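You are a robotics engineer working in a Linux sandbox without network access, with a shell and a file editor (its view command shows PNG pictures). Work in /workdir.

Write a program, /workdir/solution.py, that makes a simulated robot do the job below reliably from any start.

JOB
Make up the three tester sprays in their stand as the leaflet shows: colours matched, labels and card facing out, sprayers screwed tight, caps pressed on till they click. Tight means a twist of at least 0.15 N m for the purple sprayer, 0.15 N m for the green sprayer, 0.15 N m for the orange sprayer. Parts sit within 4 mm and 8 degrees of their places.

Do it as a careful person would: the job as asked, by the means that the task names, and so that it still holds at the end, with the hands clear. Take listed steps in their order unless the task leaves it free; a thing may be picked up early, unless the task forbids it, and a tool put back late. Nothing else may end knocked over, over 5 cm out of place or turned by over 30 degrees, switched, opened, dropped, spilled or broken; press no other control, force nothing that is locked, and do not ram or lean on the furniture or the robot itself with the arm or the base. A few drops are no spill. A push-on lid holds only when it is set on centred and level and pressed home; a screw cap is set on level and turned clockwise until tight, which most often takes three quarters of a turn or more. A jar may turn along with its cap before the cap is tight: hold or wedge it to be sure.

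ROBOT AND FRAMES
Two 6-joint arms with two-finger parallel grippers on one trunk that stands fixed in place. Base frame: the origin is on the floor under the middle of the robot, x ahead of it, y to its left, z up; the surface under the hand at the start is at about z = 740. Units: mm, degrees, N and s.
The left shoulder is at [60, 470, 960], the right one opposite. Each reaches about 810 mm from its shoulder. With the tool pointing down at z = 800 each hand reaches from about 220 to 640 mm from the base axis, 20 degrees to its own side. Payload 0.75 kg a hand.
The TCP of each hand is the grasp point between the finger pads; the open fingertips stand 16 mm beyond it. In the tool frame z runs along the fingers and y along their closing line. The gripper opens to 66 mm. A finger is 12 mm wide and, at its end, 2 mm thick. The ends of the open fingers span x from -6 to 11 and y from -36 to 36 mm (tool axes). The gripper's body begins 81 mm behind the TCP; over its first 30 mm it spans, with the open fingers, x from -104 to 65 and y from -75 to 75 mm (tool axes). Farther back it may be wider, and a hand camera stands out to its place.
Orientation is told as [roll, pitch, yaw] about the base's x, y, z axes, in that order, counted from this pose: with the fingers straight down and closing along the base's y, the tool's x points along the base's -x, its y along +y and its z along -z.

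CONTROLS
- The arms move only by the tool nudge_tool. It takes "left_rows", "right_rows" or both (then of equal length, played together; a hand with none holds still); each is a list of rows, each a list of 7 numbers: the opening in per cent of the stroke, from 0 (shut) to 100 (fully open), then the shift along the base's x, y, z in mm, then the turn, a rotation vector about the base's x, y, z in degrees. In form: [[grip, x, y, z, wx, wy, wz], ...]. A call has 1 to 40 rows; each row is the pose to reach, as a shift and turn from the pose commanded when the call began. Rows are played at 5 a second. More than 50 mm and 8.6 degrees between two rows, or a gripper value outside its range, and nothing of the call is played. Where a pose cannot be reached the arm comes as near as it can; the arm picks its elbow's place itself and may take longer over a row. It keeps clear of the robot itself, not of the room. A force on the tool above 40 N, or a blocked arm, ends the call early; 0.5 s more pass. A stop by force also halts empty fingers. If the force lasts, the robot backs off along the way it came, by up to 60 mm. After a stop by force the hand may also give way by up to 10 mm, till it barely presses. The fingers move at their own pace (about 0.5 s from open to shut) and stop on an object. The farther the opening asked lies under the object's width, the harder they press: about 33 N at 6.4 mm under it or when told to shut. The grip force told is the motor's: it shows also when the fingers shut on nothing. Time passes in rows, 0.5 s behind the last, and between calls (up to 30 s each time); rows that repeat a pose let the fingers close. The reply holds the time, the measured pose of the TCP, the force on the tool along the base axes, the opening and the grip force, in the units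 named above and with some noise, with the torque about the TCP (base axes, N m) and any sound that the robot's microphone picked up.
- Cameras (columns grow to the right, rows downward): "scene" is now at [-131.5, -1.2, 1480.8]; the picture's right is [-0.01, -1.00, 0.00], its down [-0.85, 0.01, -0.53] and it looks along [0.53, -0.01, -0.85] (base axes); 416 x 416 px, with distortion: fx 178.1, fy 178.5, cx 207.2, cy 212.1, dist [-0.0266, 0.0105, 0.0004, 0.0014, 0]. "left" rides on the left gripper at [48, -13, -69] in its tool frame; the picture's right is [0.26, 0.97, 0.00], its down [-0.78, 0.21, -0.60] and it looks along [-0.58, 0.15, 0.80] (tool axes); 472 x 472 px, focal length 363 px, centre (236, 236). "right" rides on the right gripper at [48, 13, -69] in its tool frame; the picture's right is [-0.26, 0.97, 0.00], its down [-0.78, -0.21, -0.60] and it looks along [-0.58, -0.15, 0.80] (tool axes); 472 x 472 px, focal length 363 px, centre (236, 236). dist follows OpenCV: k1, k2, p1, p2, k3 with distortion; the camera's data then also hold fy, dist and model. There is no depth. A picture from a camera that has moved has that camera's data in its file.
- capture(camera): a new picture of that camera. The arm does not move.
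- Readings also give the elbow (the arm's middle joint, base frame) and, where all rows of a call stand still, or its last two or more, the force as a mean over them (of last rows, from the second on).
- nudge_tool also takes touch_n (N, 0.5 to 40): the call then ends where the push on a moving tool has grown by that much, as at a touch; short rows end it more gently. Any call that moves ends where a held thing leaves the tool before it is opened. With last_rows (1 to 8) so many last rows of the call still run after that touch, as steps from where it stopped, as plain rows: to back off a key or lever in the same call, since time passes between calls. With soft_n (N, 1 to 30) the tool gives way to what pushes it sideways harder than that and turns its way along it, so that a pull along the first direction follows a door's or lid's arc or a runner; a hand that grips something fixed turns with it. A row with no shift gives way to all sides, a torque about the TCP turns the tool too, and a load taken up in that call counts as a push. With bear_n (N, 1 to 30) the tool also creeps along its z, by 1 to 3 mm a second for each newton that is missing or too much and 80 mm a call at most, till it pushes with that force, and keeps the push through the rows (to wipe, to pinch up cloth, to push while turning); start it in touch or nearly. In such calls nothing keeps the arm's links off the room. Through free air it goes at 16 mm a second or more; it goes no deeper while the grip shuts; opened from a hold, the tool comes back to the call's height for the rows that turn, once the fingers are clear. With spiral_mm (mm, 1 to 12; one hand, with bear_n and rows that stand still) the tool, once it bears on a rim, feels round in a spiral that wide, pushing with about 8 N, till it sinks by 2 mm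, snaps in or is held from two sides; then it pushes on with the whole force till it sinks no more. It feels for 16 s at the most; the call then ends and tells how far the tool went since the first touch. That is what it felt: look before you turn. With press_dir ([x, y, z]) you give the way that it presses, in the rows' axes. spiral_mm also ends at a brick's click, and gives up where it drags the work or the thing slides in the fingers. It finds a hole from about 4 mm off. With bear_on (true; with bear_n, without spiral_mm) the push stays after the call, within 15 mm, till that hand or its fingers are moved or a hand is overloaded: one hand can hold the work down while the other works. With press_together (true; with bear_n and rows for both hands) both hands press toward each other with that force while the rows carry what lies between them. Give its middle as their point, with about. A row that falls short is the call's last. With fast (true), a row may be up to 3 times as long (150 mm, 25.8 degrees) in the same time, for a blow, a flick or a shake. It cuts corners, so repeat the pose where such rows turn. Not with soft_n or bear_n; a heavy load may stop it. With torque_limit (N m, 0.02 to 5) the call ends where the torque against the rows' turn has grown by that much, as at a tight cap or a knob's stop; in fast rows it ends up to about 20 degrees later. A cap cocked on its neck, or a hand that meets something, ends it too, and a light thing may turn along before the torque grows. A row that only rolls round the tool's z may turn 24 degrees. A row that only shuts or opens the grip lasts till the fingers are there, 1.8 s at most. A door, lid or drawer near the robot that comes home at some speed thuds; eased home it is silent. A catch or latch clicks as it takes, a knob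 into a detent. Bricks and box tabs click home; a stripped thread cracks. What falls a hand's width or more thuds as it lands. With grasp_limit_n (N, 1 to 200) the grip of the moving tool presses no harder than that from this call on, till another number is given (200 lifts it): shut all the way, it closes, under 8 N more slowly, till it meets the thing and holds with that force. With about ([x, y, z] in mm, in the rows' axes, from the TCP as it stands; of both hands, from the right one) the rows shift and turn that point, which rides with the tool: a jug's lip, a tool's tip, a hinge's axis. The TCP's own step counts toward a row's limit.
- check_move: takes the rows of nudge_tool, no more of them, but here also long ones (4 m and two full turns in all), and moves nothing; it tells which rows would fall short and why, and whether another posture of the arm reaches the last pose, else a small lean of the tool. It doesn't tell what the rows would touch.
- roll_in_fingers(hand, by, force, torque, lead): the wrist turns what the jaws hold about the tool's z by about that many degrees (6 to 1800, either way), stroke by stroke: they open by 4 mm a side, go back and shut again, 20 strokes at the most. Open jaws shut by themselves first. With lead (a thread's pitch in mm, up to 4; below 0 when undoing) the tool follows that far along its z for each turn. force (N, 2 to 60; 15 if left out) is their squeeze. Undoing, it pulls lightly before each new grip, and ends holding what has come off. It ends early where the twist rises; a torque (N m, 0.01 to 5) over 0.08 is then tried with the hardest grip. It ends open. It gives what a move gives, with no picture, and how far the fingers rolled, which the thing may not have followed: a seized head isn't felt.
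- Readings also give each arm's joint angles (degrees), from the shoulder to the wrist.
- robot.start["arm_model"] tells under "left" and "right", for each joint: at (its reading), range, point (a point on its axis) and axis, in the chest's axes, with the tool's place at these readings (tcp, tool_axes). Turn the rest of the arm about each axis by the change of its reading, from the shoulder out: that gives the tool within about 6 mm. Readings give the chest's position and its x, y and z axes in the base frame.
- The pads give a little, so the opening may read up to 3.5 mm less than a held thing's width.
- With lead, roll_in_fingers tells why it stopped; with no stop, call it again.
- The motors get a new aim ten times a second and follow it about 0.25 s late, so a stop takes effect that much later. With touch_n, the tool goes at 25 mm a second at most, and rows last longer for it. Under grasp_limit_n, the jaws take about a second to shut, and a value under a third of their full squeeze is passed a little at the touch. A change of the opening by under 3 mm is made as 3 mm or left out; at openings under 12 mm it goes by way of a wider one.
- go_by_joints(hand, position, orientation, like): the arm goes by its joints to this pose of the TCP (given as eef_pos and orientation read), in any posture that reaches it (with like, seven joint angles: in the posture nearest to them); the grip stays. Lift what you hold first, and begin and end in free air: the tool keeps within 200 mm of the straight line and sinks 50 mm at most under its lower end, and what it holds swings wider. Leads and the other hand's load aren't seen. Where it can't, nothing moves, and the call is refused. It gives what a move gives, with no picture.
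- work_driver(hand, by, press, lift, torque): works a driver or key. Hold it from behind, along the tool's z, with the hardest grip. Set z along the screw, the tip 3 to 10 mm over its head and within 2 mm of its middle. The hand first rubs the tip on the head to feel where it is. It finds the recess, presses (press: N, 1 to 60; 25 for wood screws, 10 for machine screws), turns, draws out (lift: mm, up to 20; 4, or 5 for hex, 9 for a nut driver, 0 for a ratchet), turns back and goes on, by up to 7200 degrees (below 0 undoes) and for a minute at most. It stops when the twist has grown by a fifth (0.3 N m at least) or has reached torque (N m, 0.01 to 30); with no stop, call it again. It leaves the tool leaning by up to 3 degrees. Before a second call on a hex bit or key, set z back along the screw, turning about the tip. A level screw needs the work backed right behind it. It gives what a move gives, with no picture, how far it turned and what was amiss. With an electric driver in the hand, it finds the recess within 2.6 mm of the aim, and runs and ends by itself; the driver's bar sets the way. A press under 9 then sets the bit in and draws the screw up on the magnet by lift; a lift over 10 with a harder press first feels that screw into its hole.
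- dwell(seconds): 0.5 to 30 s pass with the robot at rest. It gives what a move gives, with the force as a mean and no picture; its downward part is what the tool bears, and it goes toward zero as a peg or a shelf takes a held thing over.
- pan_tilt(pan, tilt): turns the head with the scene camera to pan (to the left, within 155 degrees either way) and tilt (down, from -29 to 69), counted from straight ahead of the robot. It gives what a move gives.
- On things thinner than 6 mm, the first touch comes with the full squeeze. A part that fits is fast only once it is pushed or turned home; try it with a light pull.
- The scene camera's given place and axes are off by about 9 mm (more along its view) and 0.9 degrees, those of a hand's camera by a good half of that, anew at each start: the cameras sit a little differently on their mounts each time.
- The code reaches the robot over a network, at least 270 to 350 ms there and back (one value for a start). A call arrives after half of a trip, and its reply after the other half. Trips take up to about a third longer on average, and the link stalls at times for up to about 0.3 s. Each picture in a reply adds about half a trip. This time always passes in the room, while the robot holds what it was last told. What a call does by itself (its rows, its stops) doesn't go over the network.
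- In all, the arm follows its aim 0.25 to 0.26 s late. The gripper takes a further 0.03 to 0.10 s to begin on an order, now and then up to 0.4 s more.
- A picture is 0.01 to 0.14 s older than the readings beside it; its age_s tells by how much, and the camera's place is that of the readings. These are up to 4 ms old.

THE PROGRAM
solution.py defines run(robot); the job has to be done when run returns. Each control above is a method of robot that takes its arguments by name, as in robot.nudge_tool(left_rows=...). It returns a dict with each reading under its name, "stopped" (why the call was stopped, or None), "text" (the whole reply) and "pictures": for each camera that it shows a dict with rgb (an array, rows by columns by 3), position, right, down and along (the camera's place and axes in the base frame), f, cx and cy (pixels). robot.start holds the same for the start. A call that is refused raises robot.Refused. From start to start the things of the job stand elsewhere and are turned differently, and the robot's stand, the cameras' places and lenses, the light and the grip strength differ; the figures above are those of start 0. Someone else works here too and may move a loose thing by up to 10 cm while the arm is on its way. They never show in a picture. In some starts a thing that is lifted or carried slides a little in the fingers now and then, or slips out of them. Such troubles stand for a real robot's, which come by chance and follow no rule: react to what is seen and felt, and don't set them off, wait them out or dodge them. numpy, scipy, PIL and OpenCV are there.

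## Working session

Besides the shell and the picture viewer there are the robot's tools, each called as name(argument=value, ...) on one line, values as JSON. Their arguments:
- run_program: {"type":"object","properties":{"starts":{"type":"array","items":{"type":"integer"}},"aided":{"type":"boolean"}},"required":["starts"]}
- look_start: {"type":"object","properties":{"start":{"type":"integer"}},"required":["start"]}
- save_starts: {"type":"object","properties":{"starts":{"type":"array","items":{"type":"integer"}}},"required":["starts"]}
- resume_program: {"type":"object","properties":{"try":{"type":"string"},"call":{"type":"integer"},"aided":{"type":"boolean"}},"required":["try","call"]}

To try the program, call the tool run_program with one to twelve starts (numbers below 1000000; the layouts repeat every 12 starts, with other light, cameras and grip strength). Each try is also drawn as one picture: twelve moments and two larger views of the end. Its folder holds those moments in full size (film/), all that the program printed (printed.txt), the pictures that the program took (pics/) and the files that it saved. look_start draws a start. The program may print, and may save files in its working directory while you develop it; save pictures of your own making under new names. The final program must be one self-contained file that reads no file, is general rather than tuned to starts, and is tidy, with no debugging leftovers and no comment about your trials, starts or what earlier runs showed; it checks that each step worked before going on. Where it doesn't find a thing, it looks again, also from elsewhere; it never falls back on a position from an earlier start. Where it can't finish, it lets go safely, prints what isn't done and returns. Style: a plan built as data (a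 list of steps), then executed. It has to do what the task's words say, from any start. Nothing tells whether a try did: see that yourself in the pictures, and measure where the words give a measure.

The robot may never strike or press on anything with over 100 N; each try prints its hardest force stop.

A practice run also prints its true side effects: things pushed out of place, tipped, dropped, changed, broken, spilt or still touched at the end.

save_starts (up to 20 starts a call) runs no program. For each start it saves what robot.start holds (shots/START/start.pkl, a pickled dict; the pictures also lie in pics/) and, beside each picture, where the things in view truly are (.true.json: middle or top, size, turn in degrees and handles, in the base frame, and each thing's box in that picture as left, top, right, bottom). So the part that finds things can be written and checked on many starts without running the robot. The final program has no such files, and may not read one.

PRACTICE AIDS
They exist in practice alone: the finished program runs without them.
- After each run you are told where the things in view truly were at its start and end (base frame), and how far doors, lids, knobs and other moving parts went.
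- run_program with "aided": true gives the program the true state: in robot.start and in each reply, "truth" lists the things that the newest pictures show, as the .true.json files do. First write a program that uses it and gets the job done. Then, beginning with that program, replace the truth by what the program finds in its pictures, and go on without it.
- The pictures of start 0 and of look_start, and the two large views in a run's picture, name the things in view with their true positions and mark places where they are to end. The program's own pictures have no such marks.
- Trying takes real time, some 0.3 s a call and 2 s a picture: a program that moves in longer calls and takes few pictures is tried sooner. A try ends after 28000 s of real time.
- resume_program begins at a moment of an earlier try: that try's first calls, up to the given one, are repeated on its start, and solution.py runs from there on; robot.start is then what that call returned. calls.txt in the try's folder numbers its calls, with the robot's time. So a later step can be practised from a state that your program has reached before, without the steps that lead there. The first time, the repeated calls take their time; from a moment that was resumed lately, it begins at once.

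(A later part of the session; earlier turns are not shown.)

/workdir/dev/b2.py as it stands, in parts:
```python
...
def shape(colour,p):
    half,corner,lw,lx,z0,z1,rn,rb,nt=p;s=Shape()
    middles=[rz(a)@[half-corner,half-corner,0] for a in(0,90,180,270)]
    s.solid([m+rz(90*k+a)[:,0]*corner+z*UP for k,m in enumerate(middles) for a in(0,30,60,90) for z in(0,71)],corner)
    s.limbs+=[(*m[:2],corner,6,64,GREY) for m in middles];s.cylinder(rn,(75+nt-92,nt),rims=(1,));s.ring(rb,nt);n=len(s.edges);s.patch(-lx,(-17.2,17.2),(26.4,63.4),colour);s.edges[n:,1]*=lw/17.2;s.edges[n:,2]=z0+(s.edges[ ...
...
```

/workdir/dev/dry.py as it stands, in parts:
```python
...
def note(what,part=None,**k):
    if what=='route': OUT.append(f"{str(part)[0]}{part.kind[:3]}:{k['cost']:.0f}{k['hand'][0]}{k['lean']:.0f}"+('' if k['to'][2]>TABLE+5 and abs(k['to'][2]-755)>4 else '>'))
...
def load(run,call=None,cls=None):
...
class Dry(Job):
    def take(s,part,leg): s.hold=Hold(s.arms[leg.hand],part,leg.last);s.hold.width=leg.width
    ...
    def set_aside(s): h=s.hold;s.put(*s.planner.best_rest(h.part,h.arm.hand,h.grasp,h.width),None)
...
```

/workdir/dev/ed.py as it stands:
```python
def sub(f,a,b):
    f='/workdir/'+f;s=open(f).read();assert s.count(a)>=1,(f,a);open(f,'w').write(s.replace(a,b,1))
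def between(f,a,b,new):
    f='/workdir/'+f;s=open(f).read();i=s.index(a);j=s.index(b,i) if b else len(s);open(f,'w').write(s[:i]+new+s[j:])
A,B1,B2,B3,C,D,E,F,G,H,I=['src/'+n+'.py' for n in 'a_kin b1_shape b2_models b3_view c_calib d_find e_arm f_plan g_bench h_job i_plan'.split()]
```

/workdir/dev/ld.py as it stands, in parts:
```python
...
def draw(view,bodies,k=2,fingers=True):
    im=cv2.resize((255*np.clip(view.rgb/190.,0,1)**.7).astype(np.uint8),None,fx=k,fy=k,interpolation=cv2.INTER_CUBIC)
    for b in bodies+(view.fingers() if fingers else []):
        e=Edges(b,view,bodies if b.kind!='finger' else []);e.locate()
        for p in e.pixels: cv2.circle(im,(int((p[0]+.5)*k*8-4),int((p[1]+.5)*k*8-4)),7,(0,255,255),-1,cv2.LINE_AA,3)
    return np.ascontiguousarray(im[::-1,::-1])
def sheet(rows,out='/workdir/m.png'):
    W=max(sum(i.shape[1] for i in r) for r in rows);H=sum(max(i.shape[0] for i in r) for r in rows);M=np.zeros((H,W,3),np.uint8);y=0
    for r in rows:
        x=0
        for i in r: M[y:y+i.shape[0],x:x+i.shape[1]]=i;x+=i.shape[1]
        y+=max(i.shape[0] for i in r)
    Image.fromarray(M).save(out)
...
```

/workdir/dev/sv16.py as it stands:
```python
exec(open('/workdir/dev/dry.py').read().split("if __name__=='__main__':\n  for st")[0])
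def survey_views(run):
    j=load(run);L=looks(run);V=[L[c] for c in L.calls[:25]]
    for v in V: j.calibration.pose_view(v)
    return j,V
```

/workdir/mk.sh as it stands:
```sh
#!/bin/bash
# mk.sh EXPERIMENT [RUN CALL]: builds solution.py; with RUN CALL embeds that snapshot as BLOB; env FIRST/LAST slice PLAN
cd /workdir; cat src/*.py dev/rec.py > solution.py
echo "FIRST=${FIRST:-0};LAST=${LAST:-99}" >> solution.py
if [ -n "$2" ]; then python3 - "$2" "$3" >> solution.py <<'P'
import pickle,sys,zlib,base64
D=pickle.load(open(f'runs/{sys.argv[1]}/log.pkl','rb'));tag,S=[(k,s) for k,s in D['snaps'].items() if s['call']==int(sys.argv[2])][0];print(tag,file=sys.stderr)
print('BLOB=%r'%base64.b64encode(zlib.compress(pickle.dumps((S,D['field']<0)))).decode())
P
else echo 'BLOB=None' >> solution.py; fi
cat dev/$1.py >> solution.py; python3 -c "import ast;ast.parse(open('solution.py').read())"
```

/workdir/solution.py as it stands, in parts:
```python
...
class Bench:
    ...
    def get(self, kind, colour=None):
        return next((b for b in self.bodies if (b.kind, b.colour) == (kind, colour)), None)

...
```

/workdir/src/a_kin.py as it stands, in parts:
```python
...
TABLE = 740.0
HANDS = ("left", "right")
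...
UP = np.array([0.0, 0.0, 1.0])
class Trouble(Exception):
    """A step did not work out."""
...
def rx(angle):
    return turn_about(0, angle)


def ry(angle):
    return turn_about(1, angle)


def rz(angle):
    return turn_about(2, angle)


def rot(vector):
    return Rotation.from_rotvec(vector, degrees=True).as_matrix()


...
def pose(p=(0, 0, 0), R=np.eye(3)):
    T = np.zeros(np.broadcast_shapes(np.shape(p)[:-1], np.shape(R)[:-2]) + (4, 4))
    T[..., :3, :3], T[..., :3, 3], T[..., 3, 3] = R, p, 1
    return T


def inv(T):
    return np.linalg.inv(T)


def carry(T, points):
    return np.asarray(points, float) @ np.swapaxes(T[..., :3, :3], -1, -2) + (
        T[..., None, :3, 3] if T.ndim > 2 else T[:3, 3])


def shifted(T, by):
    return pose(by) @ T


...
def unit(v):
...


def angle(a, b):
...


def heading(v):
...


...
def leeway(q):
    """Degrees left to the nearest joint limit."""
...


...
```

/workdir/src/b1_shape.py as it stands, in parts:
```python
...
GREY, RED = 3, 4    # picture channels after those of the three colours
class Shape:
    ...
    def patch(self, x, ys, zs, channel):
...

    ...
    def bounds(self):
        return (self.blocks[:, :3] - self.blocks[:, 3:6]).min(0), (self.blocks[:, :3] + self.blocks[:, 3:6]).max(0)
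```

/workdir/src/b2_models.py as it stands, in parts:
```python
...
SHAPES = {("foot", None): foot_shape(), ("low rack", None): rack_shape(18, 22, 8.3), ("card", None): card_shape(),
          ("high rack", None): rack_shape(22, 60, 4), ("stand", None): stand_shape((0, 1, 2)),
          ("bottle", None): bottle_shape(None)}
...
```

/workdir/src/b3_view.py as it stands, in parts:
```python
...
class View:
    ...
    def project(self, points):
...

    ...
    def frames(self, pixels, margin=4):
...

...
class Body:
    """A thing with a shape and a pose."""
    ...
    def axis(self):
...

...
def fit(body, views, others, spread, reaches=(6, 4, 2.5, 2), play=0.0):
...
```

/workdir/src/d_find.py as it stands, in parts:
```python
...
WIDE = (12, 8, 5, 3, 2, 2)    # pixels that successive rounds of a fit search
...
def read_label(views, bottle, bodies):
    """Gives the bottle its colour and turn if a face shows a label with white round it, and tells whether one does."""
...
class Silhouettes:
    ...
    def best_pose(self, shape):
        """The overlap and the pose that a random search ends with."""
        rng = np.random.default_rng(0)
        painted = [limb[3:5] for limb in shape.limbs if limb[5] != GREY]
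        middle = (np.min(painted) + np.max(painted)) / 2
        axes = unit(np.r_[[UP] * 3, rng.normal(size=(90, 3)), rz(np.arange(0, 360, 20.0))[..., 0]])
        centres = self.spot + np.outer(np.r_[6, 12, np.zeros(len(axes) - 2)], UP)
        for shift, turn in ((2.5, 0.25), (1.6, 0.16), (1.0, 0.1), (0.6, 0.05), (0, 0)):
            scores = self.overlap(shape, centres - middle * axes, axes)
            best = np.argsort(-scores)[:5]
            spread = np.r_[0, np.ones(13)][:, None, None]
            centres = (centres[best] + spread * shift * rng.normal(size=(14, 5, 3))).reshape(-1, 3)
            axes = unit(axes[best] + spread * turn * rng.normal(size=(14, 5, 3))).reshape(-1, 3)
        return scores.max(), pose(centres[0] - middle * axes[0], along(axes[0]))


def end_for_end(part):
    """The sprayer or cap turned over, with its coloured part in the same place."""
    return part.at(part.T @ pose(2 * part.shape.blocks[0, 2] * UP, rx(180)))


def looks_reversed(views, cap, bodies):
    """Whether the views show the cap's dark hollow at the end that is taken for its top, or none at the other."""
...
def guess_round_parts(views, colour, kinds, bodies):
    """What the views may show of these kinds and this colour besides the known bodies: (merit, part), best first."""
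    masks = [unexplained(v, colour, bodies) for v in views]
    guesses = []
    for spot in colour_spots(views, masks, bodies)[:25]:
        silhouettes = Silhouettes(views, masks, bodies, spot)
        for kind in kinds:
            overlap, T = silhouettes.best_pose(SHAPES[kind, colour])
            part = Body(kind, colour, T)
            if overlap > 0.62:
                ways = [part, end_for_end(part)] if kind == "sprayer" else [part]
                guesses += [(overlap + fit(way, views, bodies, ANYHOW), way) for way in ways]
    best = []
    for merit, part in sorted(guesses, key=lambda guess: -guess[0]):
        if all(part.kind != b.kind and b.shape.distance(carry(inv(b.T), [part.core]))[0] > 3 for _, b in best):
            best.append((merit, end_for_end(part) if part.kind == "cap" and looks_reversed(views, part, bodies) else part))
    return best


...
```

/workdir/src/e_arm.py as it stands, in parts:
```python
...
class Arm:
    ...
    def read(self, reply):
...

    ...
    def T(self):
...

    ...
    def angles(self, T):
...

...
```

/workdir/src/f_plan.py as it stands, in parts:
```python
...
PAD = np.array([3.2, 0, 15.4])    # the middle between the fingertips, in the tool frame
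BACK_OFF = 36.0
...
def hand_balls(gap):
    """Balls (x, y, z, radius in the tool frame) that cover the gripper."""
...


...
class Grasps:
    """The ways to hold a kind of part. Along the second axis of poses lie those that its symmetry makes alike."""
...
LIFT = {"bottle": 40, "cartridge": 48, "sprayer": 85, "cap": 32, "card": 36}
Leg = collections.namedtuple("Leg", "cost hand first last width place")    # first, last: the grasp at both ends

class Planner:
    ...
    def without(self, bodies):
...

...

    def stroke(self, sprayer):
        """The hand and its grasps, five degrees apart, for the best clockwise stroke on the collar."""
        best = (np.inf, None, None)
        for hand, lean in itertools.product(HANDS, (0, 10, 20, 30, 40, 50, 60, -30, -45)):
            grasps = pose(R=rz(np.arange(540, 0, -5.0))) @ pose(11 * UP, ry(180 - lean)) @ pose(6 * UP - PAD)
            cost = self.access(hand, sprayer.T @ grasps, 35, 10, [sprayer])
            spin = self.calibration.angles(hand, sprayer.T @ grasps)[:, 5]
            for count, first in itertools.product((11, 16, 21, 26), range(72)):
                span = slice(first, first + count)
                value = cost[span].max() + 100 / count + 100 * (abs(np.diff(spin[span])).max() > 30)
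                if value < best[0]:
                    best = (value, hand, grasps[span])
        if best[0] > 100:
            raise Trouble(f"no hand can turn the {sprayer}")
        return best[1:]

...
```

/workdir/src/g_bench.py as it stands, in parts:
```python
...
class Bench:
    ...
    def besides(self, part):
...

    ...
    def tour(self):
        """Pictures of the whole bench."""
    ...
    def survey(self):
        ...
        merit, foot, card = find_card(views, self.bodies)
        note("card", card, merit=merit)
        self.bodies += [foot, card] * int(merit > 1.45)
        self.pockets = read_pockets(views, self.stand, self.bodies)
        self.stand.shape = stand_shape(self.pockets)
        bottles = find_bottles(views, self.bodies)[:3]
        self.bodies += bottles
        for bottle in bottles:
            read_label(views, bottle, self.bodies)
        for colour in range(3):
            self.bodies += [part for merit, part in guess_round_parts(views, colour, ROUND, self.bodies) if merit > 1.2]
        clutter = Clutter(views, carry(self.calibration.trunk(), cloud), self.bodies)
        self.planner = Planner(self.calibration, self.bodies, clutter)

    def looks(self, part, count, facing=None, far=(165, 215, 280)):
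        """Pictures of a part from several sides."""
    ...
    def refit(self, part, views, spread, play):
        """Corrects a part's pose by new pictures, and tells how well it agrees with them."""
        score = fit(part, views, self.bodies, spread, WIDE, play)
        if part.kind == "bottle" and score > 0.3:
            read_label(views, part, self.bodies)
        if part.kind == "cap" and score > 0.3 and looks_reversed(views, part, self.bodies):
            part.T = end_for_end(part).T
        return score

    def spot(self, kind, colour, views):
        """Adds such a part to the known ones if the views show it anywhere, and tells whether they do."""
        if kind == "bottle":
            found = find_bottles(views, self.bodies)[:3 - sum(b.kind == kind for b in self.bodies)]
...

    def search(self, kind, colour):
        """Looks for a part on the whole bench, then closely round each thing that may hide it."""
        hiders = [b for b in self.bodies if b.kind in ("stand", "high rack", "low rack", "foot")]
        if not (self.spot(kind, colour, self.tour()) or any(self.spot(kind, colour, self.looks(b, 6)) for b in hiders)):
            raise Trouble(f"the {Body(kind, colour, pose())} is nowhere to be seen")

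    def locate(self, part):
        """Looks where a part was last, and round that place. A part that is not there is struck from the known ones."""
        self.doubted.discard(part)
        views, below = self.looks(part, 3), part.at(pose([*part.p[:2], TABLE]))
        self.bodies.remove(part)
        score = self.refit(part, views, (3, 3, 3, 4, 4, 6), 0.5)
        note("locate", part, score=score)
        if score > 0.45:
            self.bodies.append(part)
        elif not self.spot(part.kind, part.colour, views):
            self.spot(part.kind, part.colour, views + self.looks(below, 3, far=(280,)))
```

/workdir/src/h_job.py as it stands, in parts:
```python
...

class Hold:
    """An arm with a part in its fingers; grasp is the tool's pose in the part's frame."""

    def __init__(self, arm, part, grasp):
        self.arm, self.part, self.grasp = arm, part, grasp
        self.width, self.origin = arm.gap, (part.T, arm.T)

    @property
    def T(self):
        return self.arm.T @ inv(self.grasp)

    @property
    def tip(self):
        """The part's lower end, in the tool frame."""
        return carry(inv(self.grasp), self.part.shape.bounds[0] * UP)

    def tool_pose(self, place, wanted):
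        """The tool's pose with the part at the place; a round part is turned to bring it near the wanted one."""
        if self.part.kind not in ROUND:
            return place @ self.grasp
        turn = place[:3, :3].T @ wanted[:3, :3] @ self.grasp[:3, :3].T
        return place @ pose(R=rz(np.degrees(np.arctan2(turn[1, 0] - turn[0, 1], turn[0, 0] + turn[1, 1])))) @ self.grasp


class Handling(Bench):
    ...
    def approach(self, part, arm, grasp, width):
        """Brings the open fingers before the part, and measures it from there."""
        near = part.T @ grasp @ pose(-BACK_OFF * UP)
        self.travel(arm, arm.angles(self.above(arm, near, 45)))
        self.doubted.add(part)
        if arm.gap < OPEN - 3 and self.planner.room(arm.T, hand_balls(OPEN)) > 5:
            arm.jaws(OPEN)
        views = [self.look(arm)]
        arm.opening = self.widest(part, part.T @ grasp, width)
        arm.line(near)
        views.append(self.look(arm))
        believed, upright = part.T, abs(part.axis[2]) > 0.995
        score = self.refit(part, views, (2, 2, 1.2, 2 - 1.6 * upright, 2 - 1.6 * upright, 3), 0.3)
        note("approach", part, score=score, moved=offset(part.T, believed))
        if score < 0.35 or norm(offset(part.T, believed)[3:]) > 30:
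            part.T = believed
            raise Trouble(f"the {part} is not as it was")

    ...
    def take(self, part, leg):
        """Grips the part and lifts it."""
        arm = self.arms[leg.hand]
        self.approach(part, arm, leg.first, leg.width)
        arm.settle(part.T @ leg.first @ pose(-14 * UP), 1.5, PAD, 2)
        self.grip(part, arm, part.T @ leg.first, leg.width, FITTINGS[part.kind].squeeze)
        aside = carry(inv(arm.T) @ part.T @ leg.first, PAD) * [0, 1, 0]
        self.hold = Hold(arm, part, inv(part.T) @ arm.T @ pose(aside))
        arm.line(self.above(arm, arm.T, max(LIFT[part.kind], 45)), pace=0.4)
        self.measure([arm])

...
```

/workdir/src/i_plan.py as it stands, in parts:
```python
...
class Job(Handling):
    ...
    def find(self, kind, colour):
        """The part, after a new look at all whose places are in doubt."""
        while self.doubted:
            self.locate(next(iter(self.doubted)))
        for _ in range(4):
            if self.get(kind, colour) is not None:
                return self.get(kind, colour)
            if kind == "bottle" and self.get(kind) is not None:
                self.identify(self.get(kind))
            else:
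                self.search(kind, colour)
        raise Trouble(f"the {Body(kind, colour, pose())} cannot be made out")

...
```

View /workdir/m.png

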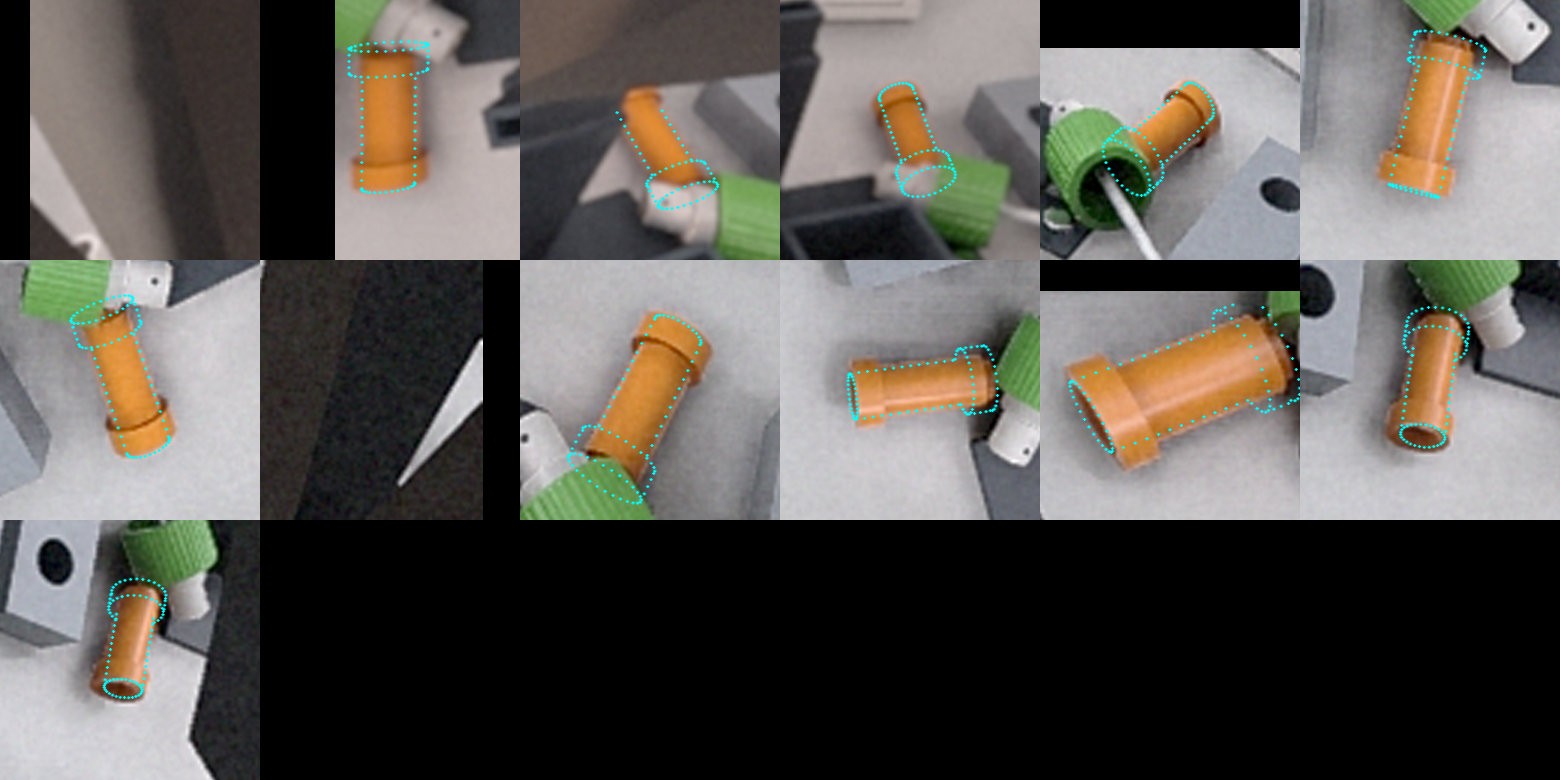

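```bash
cd /workdir && python3 - <<'EOF'
exec(open('dev/ed.py').read())
sub(B1,'''        return (self.blocks[:, :3] - self.blocks[:, 3:6]).min(0), (self.blocks[:, :3] + self.blocks[:, 3:6]).max(0)
''','''        return (self.blocks[:, :3] - self.blocks[:, 3:6]).min(0), (self.blocks[:, :3] + self.blocks[:, 3:6]).max(0)

    @functools.cached_property
    def waist(self):
        """The middle height of a round shape's coloured part."""
        painted = [limb[3:5] for limb in self.limbs if limb[5] != GREY]
        return (np.min(painted) + np.max(painted)) / 2
''')
sub(D,'''        painted = [limb[3:5] for limb in shape.limbs if limb[5] != GREY]
        middle = (np.min(painted) + np.max(painted)) / 2
''','')
sub(D,"centres - middle * axes,","centres - shape.waist * axes,")
sub(D,"centres[0] - middle * axes[0]","centres[0] - shape.waist * axes[0]")
sub(D,'"""The sprayer or cap turned over,','"""The round part turned over,')
sub(D,"pose(2 * part.shape.blocks[0, 2] * UP","pose(2 * part.shape.waist * UP")
sub(D,'''[part, end_for_end(part)] if kind == "sprayer" else [part]''','''[part] if kind == "cap" else [part, end_for_end(part)]''')
sub(G,'''            read_label(views, bottle, self.bodies)
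        for colour''','''            self.refit(bottle, views, (1, 1, 0.7, 0.3, 0.3, 8), 0)
        for colour''')
between(G,"        score = fit(part, views, self.bodies, spread, WIDE, play)","        return score",'''        score = fit(part, views, self.bodies, spread, WIDE, play)
        if part.kind == "bottle" and score > 0.3 and read_label(views, part, self.bodies):
            score = fit(part, views, self.bodies, spread, WIDE[2:], play)
        if part.kind == "cap" and score > 0.3 and looks_reversed(views, part, self.bodies):
            part.T = end_for_end(part).T
        if part.kind == "cartridge" and part.axis[2] < 0.9:
            turned = end_for_end(part)
            if fit(turned, views, self.besides(part), spread, WIDE, play) > score + 0.05:
                part.T = turned.T
''')
between(G,"    def search(","    def locate",'''    def search(self, kind, colour):
        """Looks for a part on the whole bench, then closely round each thing that may hide it, then patch by patch."""
        if self.spot(kind, colour, self.tour()):
            return
        hiders = [b for b in self.bodies if b.kind in ("stand", "high rack", "low rack", "foot")]
        patches = [Body("bottle", None, pose([x, y, TABLE])) for x in (720, 290, 500) for y in range(290, -600, -210)]
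        for place in hiders + patches:
            with contextlib.suppress(Trouble):
                if self.spot(kind, colour, self.looks(place, 6) if place in hiders else self.looks(place, 4, far=(280, 340))):
                    return
        raise Trouble(f"the {Body(kind, colour, pose())} is nowhere to be seen")

''')
sub(I,'''        for _ in range(4):
            if self.get(kind, colour) is not None:''','''        twins = [b for b in self.bodies if b.kind == "bottle" and self.get(b.kind, b.colour) is not b]
        for bottle in twins + [self.get(b.kind, b.colour) for b in twins]:
            bottle.colour, bottle.shape = None, SHAPES["bottle", None]
        for _ in range(5):
            if self.get(kind, colour) is not None:''')
EOF
cat dev/hard.py; cat > /tmp/t1.py <<'EOF'
exec(open('/workdir/dev/sv16.py').read())
def crops(V,b,B,n=6):
    ims=[]
    for v in V:
        p=v.project(b.core)
        if v.frames(p,15) and (b.core-v.eye)@v.T[:3,2]>0:
            im=np.pad(draw(v,B,1,False),((160,160),(160,160),(0,0)));x,y=(472-p).astype(int)+160;ims.append(im[y-130:y+130,x-130:x+130])
    return [ims[i:i+n] for i in range(0,len(ims),n)][:1]
j,V=survey_views('016_start55');b=j.get('bottle',1);print(carry(inv(j.stand.T),b.p),heading(b.T[:3,0]));rows=crops(V,b,[])
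j,V=survey_views('016_start59');b=j.get('cap',1);print(carry(inv(j.stand.T),b.p));rows+=crops(V,b,[])
sheet(rows)
EOF
python3 /tmp/t1.py
```

```text
_n=__name__;__name__='x';exec(open('/workdir/dev/tplan.py').read())
SEC={'bottle':[((80,89),22)],'cartridge':[((38,42),21.2)],'cap':[((10,22),25.5)],'sprayer':[((3,21),30.8),((-52,-8),3.6),((33,41),14)]}
rng=np.random.default_rng(0)
for a in sys.argv[1:]:
    s,kind,c=a.split(',');s=int(s);c=int(c);S,P=world(s);b=[b for b in P.bodies if (b.kind,b.colour)==(kind,c)][0]
    if s in(6,8): P.clutter.field[:]=200;P.bodies+=[Body('prod',None,pose([S[0,3]+x,S[1,3]+420,740]),(lambda sh:(sh.cylinder(28,(0,120)),sh.cylinder(14,(0,148)),sh)[2])(Shape())) for x in(-85,-5,75,155)]
    for (lo,hi),w in SEC[kind]:
      for gm in(0,20):
        res=[]
        for h in HANDS:
            X=np.c_[rng.uniform(-180,180,(20000,2)),rng.uniform(lo,hi,20000),rng.uniform(-gm,gm,20000)];sig=np.array([6,6,2,4.])
            for it in range(5):
                T=b.T@pose(X[:,2:3]*UP,rz(X[:,0])@ry(180-X[:,1])@rx(X[:,3]))@pose(4*UP-PAD)
                ok=(T[:,2,2]<0)&(leeway(inverse(h,T))>2)&(leeway(inverse(h,shifted(T,25*UP)))>2);X,T=X[ok][:1500],T[ok][:1500]
                if not len(X):break
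                r=P.room(T,hand_balls(w+6),[b],14);k=np.argsort(-r)[:20];best=(r[k[0]],X[k[0]],angle(T[k[0],:3,2],-UP),T[k[0]])
                X=np.r_[X[k],(X[k]+sig*rng.normal(size=(20,20,4))).reshape(-1,4)];X[:,2]=X[:,2].clip(lo,hi);X[:,3]=X[:,3].clip(-gm,gm);sig*=.7
            else:
                bl=hand_balls(w+6);rr=[P.room(best[3],x[None],[b],14) for x in bl];res.append(f'{h} room {best[0]:.1f} {best[1].round()} tilt {best[2]:.0f} ball {bl[np.argmin(rr)].round()}')
        print(a,'w',w,'roll',gm,res,flush=True)
[87.91 50.91 -0.18] 102.22332305315443
[107.84  44.97  -0.56]
```

View /workdir/m.png

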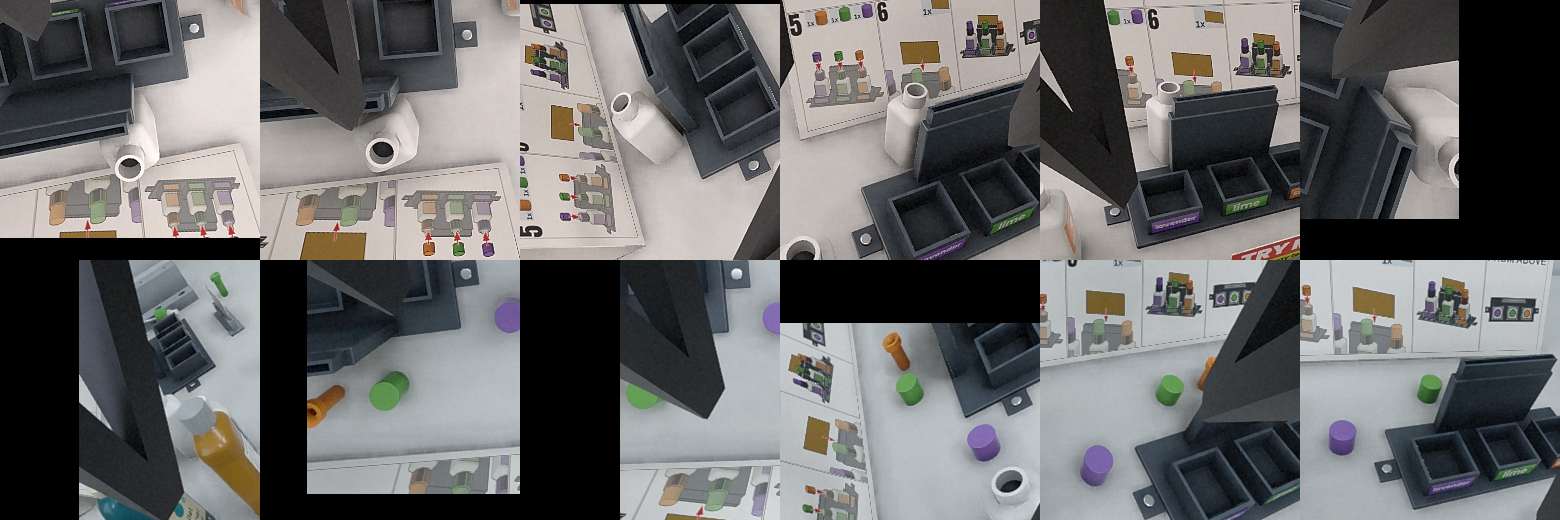

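```bash
cd /workdir && python3 - <<'EOF'
exec(open('dev/ed.py').read())
sub(F,'''    def stroke(self, sprayer):''','''    def last_resort(self, part):
        """The roomiest grasp of all, be it shallow or slanting, for a part that no regular one reaches."""
        height, width, _, _ = Grasps.SECTIONS[part.kind][0]
        rng, balls, best = np.random.default_rng(0), hand_balls(width + 7), Leg(np.inf, *[None] * 5)
        limits = np.array([[-200, -200, -22, height], [200, 200, 22, TOPMOST[part.kind]]])    # turn, lean, slant, height
        for hand in HANDS:
            ways = rng.uniform(*limits, (12000, 4))
            for spread in 0.75 ** np.arange(7):
                turn, lean, slant, level = ways.T
                grasps = pose(np.outer(level, UP), rz(turn) @ ry(180 - lean) @ rx(slant)) @ pose(4 * UP - PAD)
                T = part.T @ grasps
                stops = np.array([T, T @ pose(-BACK_OFF * UP), shifted(T, 35 * UP)])
                q = self.calibration.angles(hand, stops)
                ok = np.flatnonzero((leeway(q).min(0) > 2) & (np.ptp(q, axis=0).max(1) < 50) & (T[:, 2, 2] < 0))[:700]
                room = self.room(stops[:, ok], balls, [part], 8).min(0)
                cost = 8 - room + abs(slant[ok]) / 10 + (level[ok] - height) / 8
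                order = np.argsort(cost)[:15]
                if len(ok) and room[order[0]] > -3 and cost.min() < best.cost:
                    best = Leg(cost.min(), hand, grasps[ok[order[0]]], None, width, None)
                ways = (ways[ok[order]] + spread * rng.normal(0, (8, 6, 5, 2), (25, len(order), 4))).reshape(-1, 4).clip(*limits)
                if not len(ways):
                    break
        return best

    def stroke(self, sprayer):''')
sub(F,'''Leg = collections''','''TOPMOST = {"bottle": 90, "cartridge": 42, "sprayer": 22, "cap": 23}    # the highest place for a grip
Leg = collections''')
sub(I,'''        self.doubted.add(part)
        raise Trouble(f"there is no way to move the {part}")
''','''        leg = self.planner.last_resort(part) if part.kind in TOPMOST else leg
        note("last resort", part, cost=leg.cost, hand=leg.hand)
        if leg.cost == np.inf:
            self.doubted.add(part)
            raise Trouble(f"there is no way to move the {part}")
        self.take(part, leg)
        self.set_aside()
''')
sub(H,'''class Hold:''','''def squared(grasp):
    """The grasp once the pads have turned the part parallel to themselves."""
    pad, closing = carry(grasp, PAD - 4 * UP), grasp[:3, 1]
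    return pose(pad, rot(unit(np.cross(closing, UP)) * (angle(closing, UP) - 90))) @ pose(-pad) @ grasp


class Hold:''')
sub(H,"Hold(arm, part, inv(part.T) @ arm.T @ pose(aside))","Hold(arm, part, squared(inv(part.T) @ arm.T @ pose(aside)))")
EOF
cat > /tmp/t1.py <<'EOF'
exec(open('/workdir/dev/sv16.py').read())
for st,k,c,rem in((55,'bottle',1,[]),(59,'cap',1,[]),(59,'cap',1,[('cartridge',2)])):
    j=load(f'016_start{st}');b=j.get(k,c);P=j.planner.without([j.get(*r) for r in rem]);t=time.time();leg=P.last_resort(b);print(leg.cost,leg.hand,time.time()-t)
    if leg.cost<np.inf:
        T=b.T@leg.first;bl=hand_balls(leg.width+7);rr=[P.room(T,x[None],[b],14) for x in bl]
        print('tilt',angle(T[:3,2],-UP),'skew',angle(T[:3,1],b.axis)-90,'pad',carry(leg.first,PAD),'room',min(rr),bl[np.argsort(rr)[:3]],carry(T,bl[np.argsort(rr)[:3],:3]),j.calibration.angles(leg.hand,T))
EOF
python3 /tmp/t1.py
```

```text
5.540433910096697 right 2.3999340534210205
tilt 45.168147606741286 skew -16.46397582602806 pad [ 1.42 -2.47 87.19] room 5.2845660899032705 [[ 15.27  17.77 -17.6    1.65]
 [ 13.85  22.47 -10.6    1.3 ]
 [ 18.7  -19.45 -34.6    2.5 ]] [[608.99 -12.39 847.69]
 [611.8   -4.76 845.05]
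 [612.56 -53.28 846.53]] [37.89 64.9  35.22  5.18 34.95 17.62]
9.9806205747869 right 1.8587570190429688
tilt 17.348961350785554 skew 6.953062026416646 pad [ 1.06  0.53 18.56] room -0.3355192709107957 [[ -24.47  -22.69  -70.6     4.3 ]
 [ -45.      0.   -107.     27.  ]
 [ -24.47   22.69  -70.6     4.3 ]] [[ 559.94 -104.89  834.46]
 [ 531.43 -131.95  861.23]
 [ 562.53 -149.97  830.09]] [  33.13   64.95   38.19   -1.24   60.69 -148.71]
9.9806205747869 right 1.463756799697876
tilt 17.348961350785554 skew 6.953062026416646 pad [ 1.06  0.53 18.56] room -0.3355192709107957 [[ -24.47  -22.69  -70.6     4.3 ]
 [ -45.      0.   -107.     27.  ]
 [ -24.47   22.69  -70.6     4.3 ]] [[ 559.94 -104.89  834.46]
 [ 531.43 -131.95  861.23]
 [ 562.53 -149.97  830.09]] [  33.13   64.95   38.19   -1.24   60.69 -148.71]
```

```bash
cd /workdir
sed -i 's/L.calls\[:25\]/L.calls[:25 if run<"017" else 30]/' dev/sv16.py; ./mk.sh full
```

```text
(no output)
```

run_program(starts=[60,67,71], aided=true)

```text
start 60: the program ran to its end; ended at 2108 s after 1106 calls; force stops 0; side effects: none; picture: runs/017_start60/film.png
truly, at the start (base frame, mm): lavender tester bottle middle [491.0, 128.0, 786.0], turned -134.0 degrees; lime tester bottle middle [613.0, 231.0, 786.0], turned 11.0 degrees; green scent cartridge middle [434.0, -248.0, 762.0], turned 145.0 degrees; sandal tester bottle middle [399.0, 222.0, 786.0], turned 84.0 degrees; orange scent cartridge middle [649.0, 50.0, 762.0], turned -148.0 degrees; tester card middle [449.0, -60.0, 772.0], turned -90.0 degrees; purple sprayer middle [381.0, -147.0, 756.0], turned -90.0 degrees; purple spray cap middle [428.0, 46.0, 752.0], turned -85.0 degrees; green sprayer middle [506.0, -419.0, 756.0], turned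 109.0 degrees; green spray cap middle [332.0, 37.0, 752.0], turned 60.0 degrees; orange sprayer middle [481.0, -164.0, 756.0], turned -145.0 degrees; orange spray cap middle [311.0, -34.0, 752.0], turned -178.0 degrees; trial floor cleaner bottle middle [465.0, 360.0, 813.0], turned -55.0 degrees; trial bathroom cleaner bottle middle [545.0, 360.0, 813.0], turned 80.0 degrees
truly, at the end (base frame, mm): lavender tester bottle middle [551.0, 15.0, 792.0], turned -90.0 degrees; lime tester bottle middle [551.0, -60.0, 792.0], turned -90.0 degrees; sandal tester bottle middle [549.0, -135.0, 792.0], turned -90.0 degrees; tester card middle [601.0, -59.0, 852.0], turned -90.0 degrees; purple sprayer middle [551.0, 15.0, 819.0], turned 2.0 degrees; purple spray cap middle [551.0, 15.0, 863.0], turned -114.0 degrees; green sprayer middle [551.0, -60.0, 819.0], turned 1.0 degrees; green spray cap middle [551.0, -60.0, 863.0], turned 38.0 degrees; orange sprayer middle [549.0, -135.0, 819.0], turned -48.0 degrees; orange spray cap middle [549.0, -135.0, 863.0], turned 149.0 degrees; trial floor cleaner bottle middle [465.0, 360.0, 813.0], turned -55.0 degrees; trial toilet cleaner price card middle [452.0, 492.0, 770.0], turned -90.0 degrees; trial floor cleaner price card middle [452.0, 584.0, 770.0], turned -90.0 degrees; trial bathroom cleaner bottle middle [545.0, 360.0, 813.0], turned 80.0 degrees; trial bathroom cleaner price card middle [452.0, 676.0, 770.0], turned -90.0 degrees; trial toilet cleaner bottle middle [630.0, 356.0, 815.0], turned -115.0 degrees
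UNDONE [] setbacks 1

start 67: the program ran to its end; ended at 2104 s after 1090 calls; force stops 0; side effects: none; picture: runs/017_start67/film.png
truly, at the start (base frame, mm): lavender tester bottle middle [369.0, 46.0, 786.0], turned -32.0 degrees; purple scent cartridge middle [394.0, -193.0, 762.0], turned 143.0 degrees; lime tester bottle middle [639.0, -10.0, 786.0], turned 17.0 degrees; green scent cartridge middle [476.0, -400.0, 762.0], turned -148.0 degrees; sandal tester bottle middle [528.0, 124.0, 786.0], turned -5.0 degrees; orange scent cartridge middle [659.0, -439.0, 762.0], turned -54.0 degrees; tester card middle [449.0, -60.0, 772.0], turned -90.0 degrees; purple sprayer middle [391.0, -367.0, 756.0], turned 91.0 degrees; purple spray cap middle [508.0, 260.0, 752.0], turned 11.0 degrees; green sprayer middle [306.0, -221.0, 756.0], turned -42.0 degrees; green spray cap middle [498.0, -157.0, 752.0], turned 163.0 degrees; orange sprayer middle [442.0, -302.0, 756.0], turned -78.0 degrees; orange spray cap middle [658.0, 222.0, 752.0], turned 68.0 degrees; trial floor cleaner bottle middle [465.0, 360.0, 813.0], turned -55.0 degrees; trial bathroom cleaner bottle middle [545.0, 360.0, 813.0], turned 80.0 degrees
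truly, at the end (base frame, mm): lavender tester bottle middle [551.0, 16.0, 792.0], turned -89.0 degrees; lime tester bottle middle [549.0, -60.0, 792.0], turned -90.0 degrees; sandal tester bottle middle [549.0, -134.0, 792.0], turned -90.0 degrees; tester card middle [601.0, -60.0, 852.0], turned -90.0 degrees; purple sprayer middle [551.0, 16.0, 819.0], turned 12.0 degrees; purple spray cap middle [551.0, 16.0, 863.0], turned -34.0 degrees; green sprayer middle [549.0, -60.0, 819.0], turned 3.0 degrees; green spray cap middle [549.0, -60.0, 863.0], turned -139.0 degrees; orange sprayer middle [549.0, -134.0, 819.0], turned 29.0 degrees; orange spray cap middle [549.0, -134.0, 863.0], turned -32.0 degrees; trial floor cleaner bottle middle [465.0, 360.0, 813.0], turned -55.0 degrees; trial toilet cleaner price card middle [452.0, 492.0, 770.0], turned -90.0 degrees; trial floor cleaner price card middle [452.0, 584.0, 770.0], turned -90.0 degrees; trial bathroom cleaner bottle middle [545.0, 360.0, 813.0], turned 80.0 degrees; trial bathroom cleaner price card middle [452.0, 676.0, 770.0], turned -90.0 degrees; trial toilet cleaner bottle middle [630.0, 356.0, 815.0], turned -115.0 degrees
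UNDONE [] setbacks 2

start 71: the program ran to its end; ended at 2088 s after 1139 calls; force stops 0; side effects: none; picture: runs/017_start71/film.png
truly, at the start (base frame, mm): lavender tester bottle middle [501.0, 169.0, 786.0], turned -169.0 degrees; purple scent cartridge middle [613.0, -364.0, 762.0], turned 170.0 degrees; lime tester bottle middle [544.0, 102.0, 786.0], turned -78.0 degrees; green scent cartridge middle [368.0, -270.0, 762.0], turned -115.0 degrees; sandal tester bottle middle [362.0, 68.0, 786.0], turned -142.0 degrees; orange scent cartridge middle [608.0, -169.0, 762.0], turned 3.0 degrees; tester card middle [399.0, -160.0, 772.0], turned -90.0 degrees; purple sprayer middle [482.0, -547.0, 756.0], turned 0.0 degrees; purple spray cap middle [553.0, 3.0, 752.0], turned -148.0 degrees; green sprayer middle [515.0, -316.0, 759.0], turned -112.0 degrees; orange sprayer middle [280.0, -175.0, 756.0], turned 78.0 degrees; orange spray cap middle [612.0, 142.0, 752.0], turned -108.0 degrees; trial disinfectant price card middle [404.0, 668.0, 770.0], turned -90.0 degrees; trial disinfectant bottle middle [410.0, 795.0, 806.0], turned 40.0 degrees; trial bathroom cleaner price card middle [402.0, 576.0, 770.0], turned -90.0 degrees; trial floor cleaner price card middle [402.0, 484.0, 770.0], turned -90.0 degrees
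truly, at the end (base frame, mm): lavender tester bottle middle [500.0, -84.0, 792.0], turned -89.0 degrees; lime tester bottle middle [501.0, -159.0, 792.0], turned -90.0 degrees; sandal tester bottle middle [499.0, -234.0, 792.0], turned -90.0 degrees; tester card middle [551.0, -160.0, 852.0], turned -90.0 degrees; purple sprayer middle [500.0, -84.0, 819.0], turned 0.0 degrees; purple spray cap middle [500.0, -84.0, 863.0], turned -149.0 degrees; green sprayer middle [501.0, -159.0, 819.0], turned -90.0 degrees; green spray cap middle [501.0, -159.0, 863.0], turned -26.0 degrees; orange sprayer middle [499.0, -234.0, 819.0], turned 48.0 degrees; orange spray cap middle [499.0, -234.0, 863.0], turned 119.0 degrees; trial floor cleaner price card middle [402.0, 484.0, 770.0], turned -90.0 degrees; trial toilet cleaner price card middle [402.0, 392.0, 770.0], turned -90.0 degrees; trial bathroom cleaner price card middle [402.0, 576.0, 770.0], turned -90.0 degrees; trial floor cleaner bottle middle [415.0, 260.0, 813.0], turned -55.0 degrees; trial disinfectant price card middle [404.0, 668.0, 770.0], turned -90.0 degrees; trial bathroom cleaner bottle middle [495.0, 260.0, 813.0], turned 80.0 degrees
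UNDONE [] setbacks 2
```

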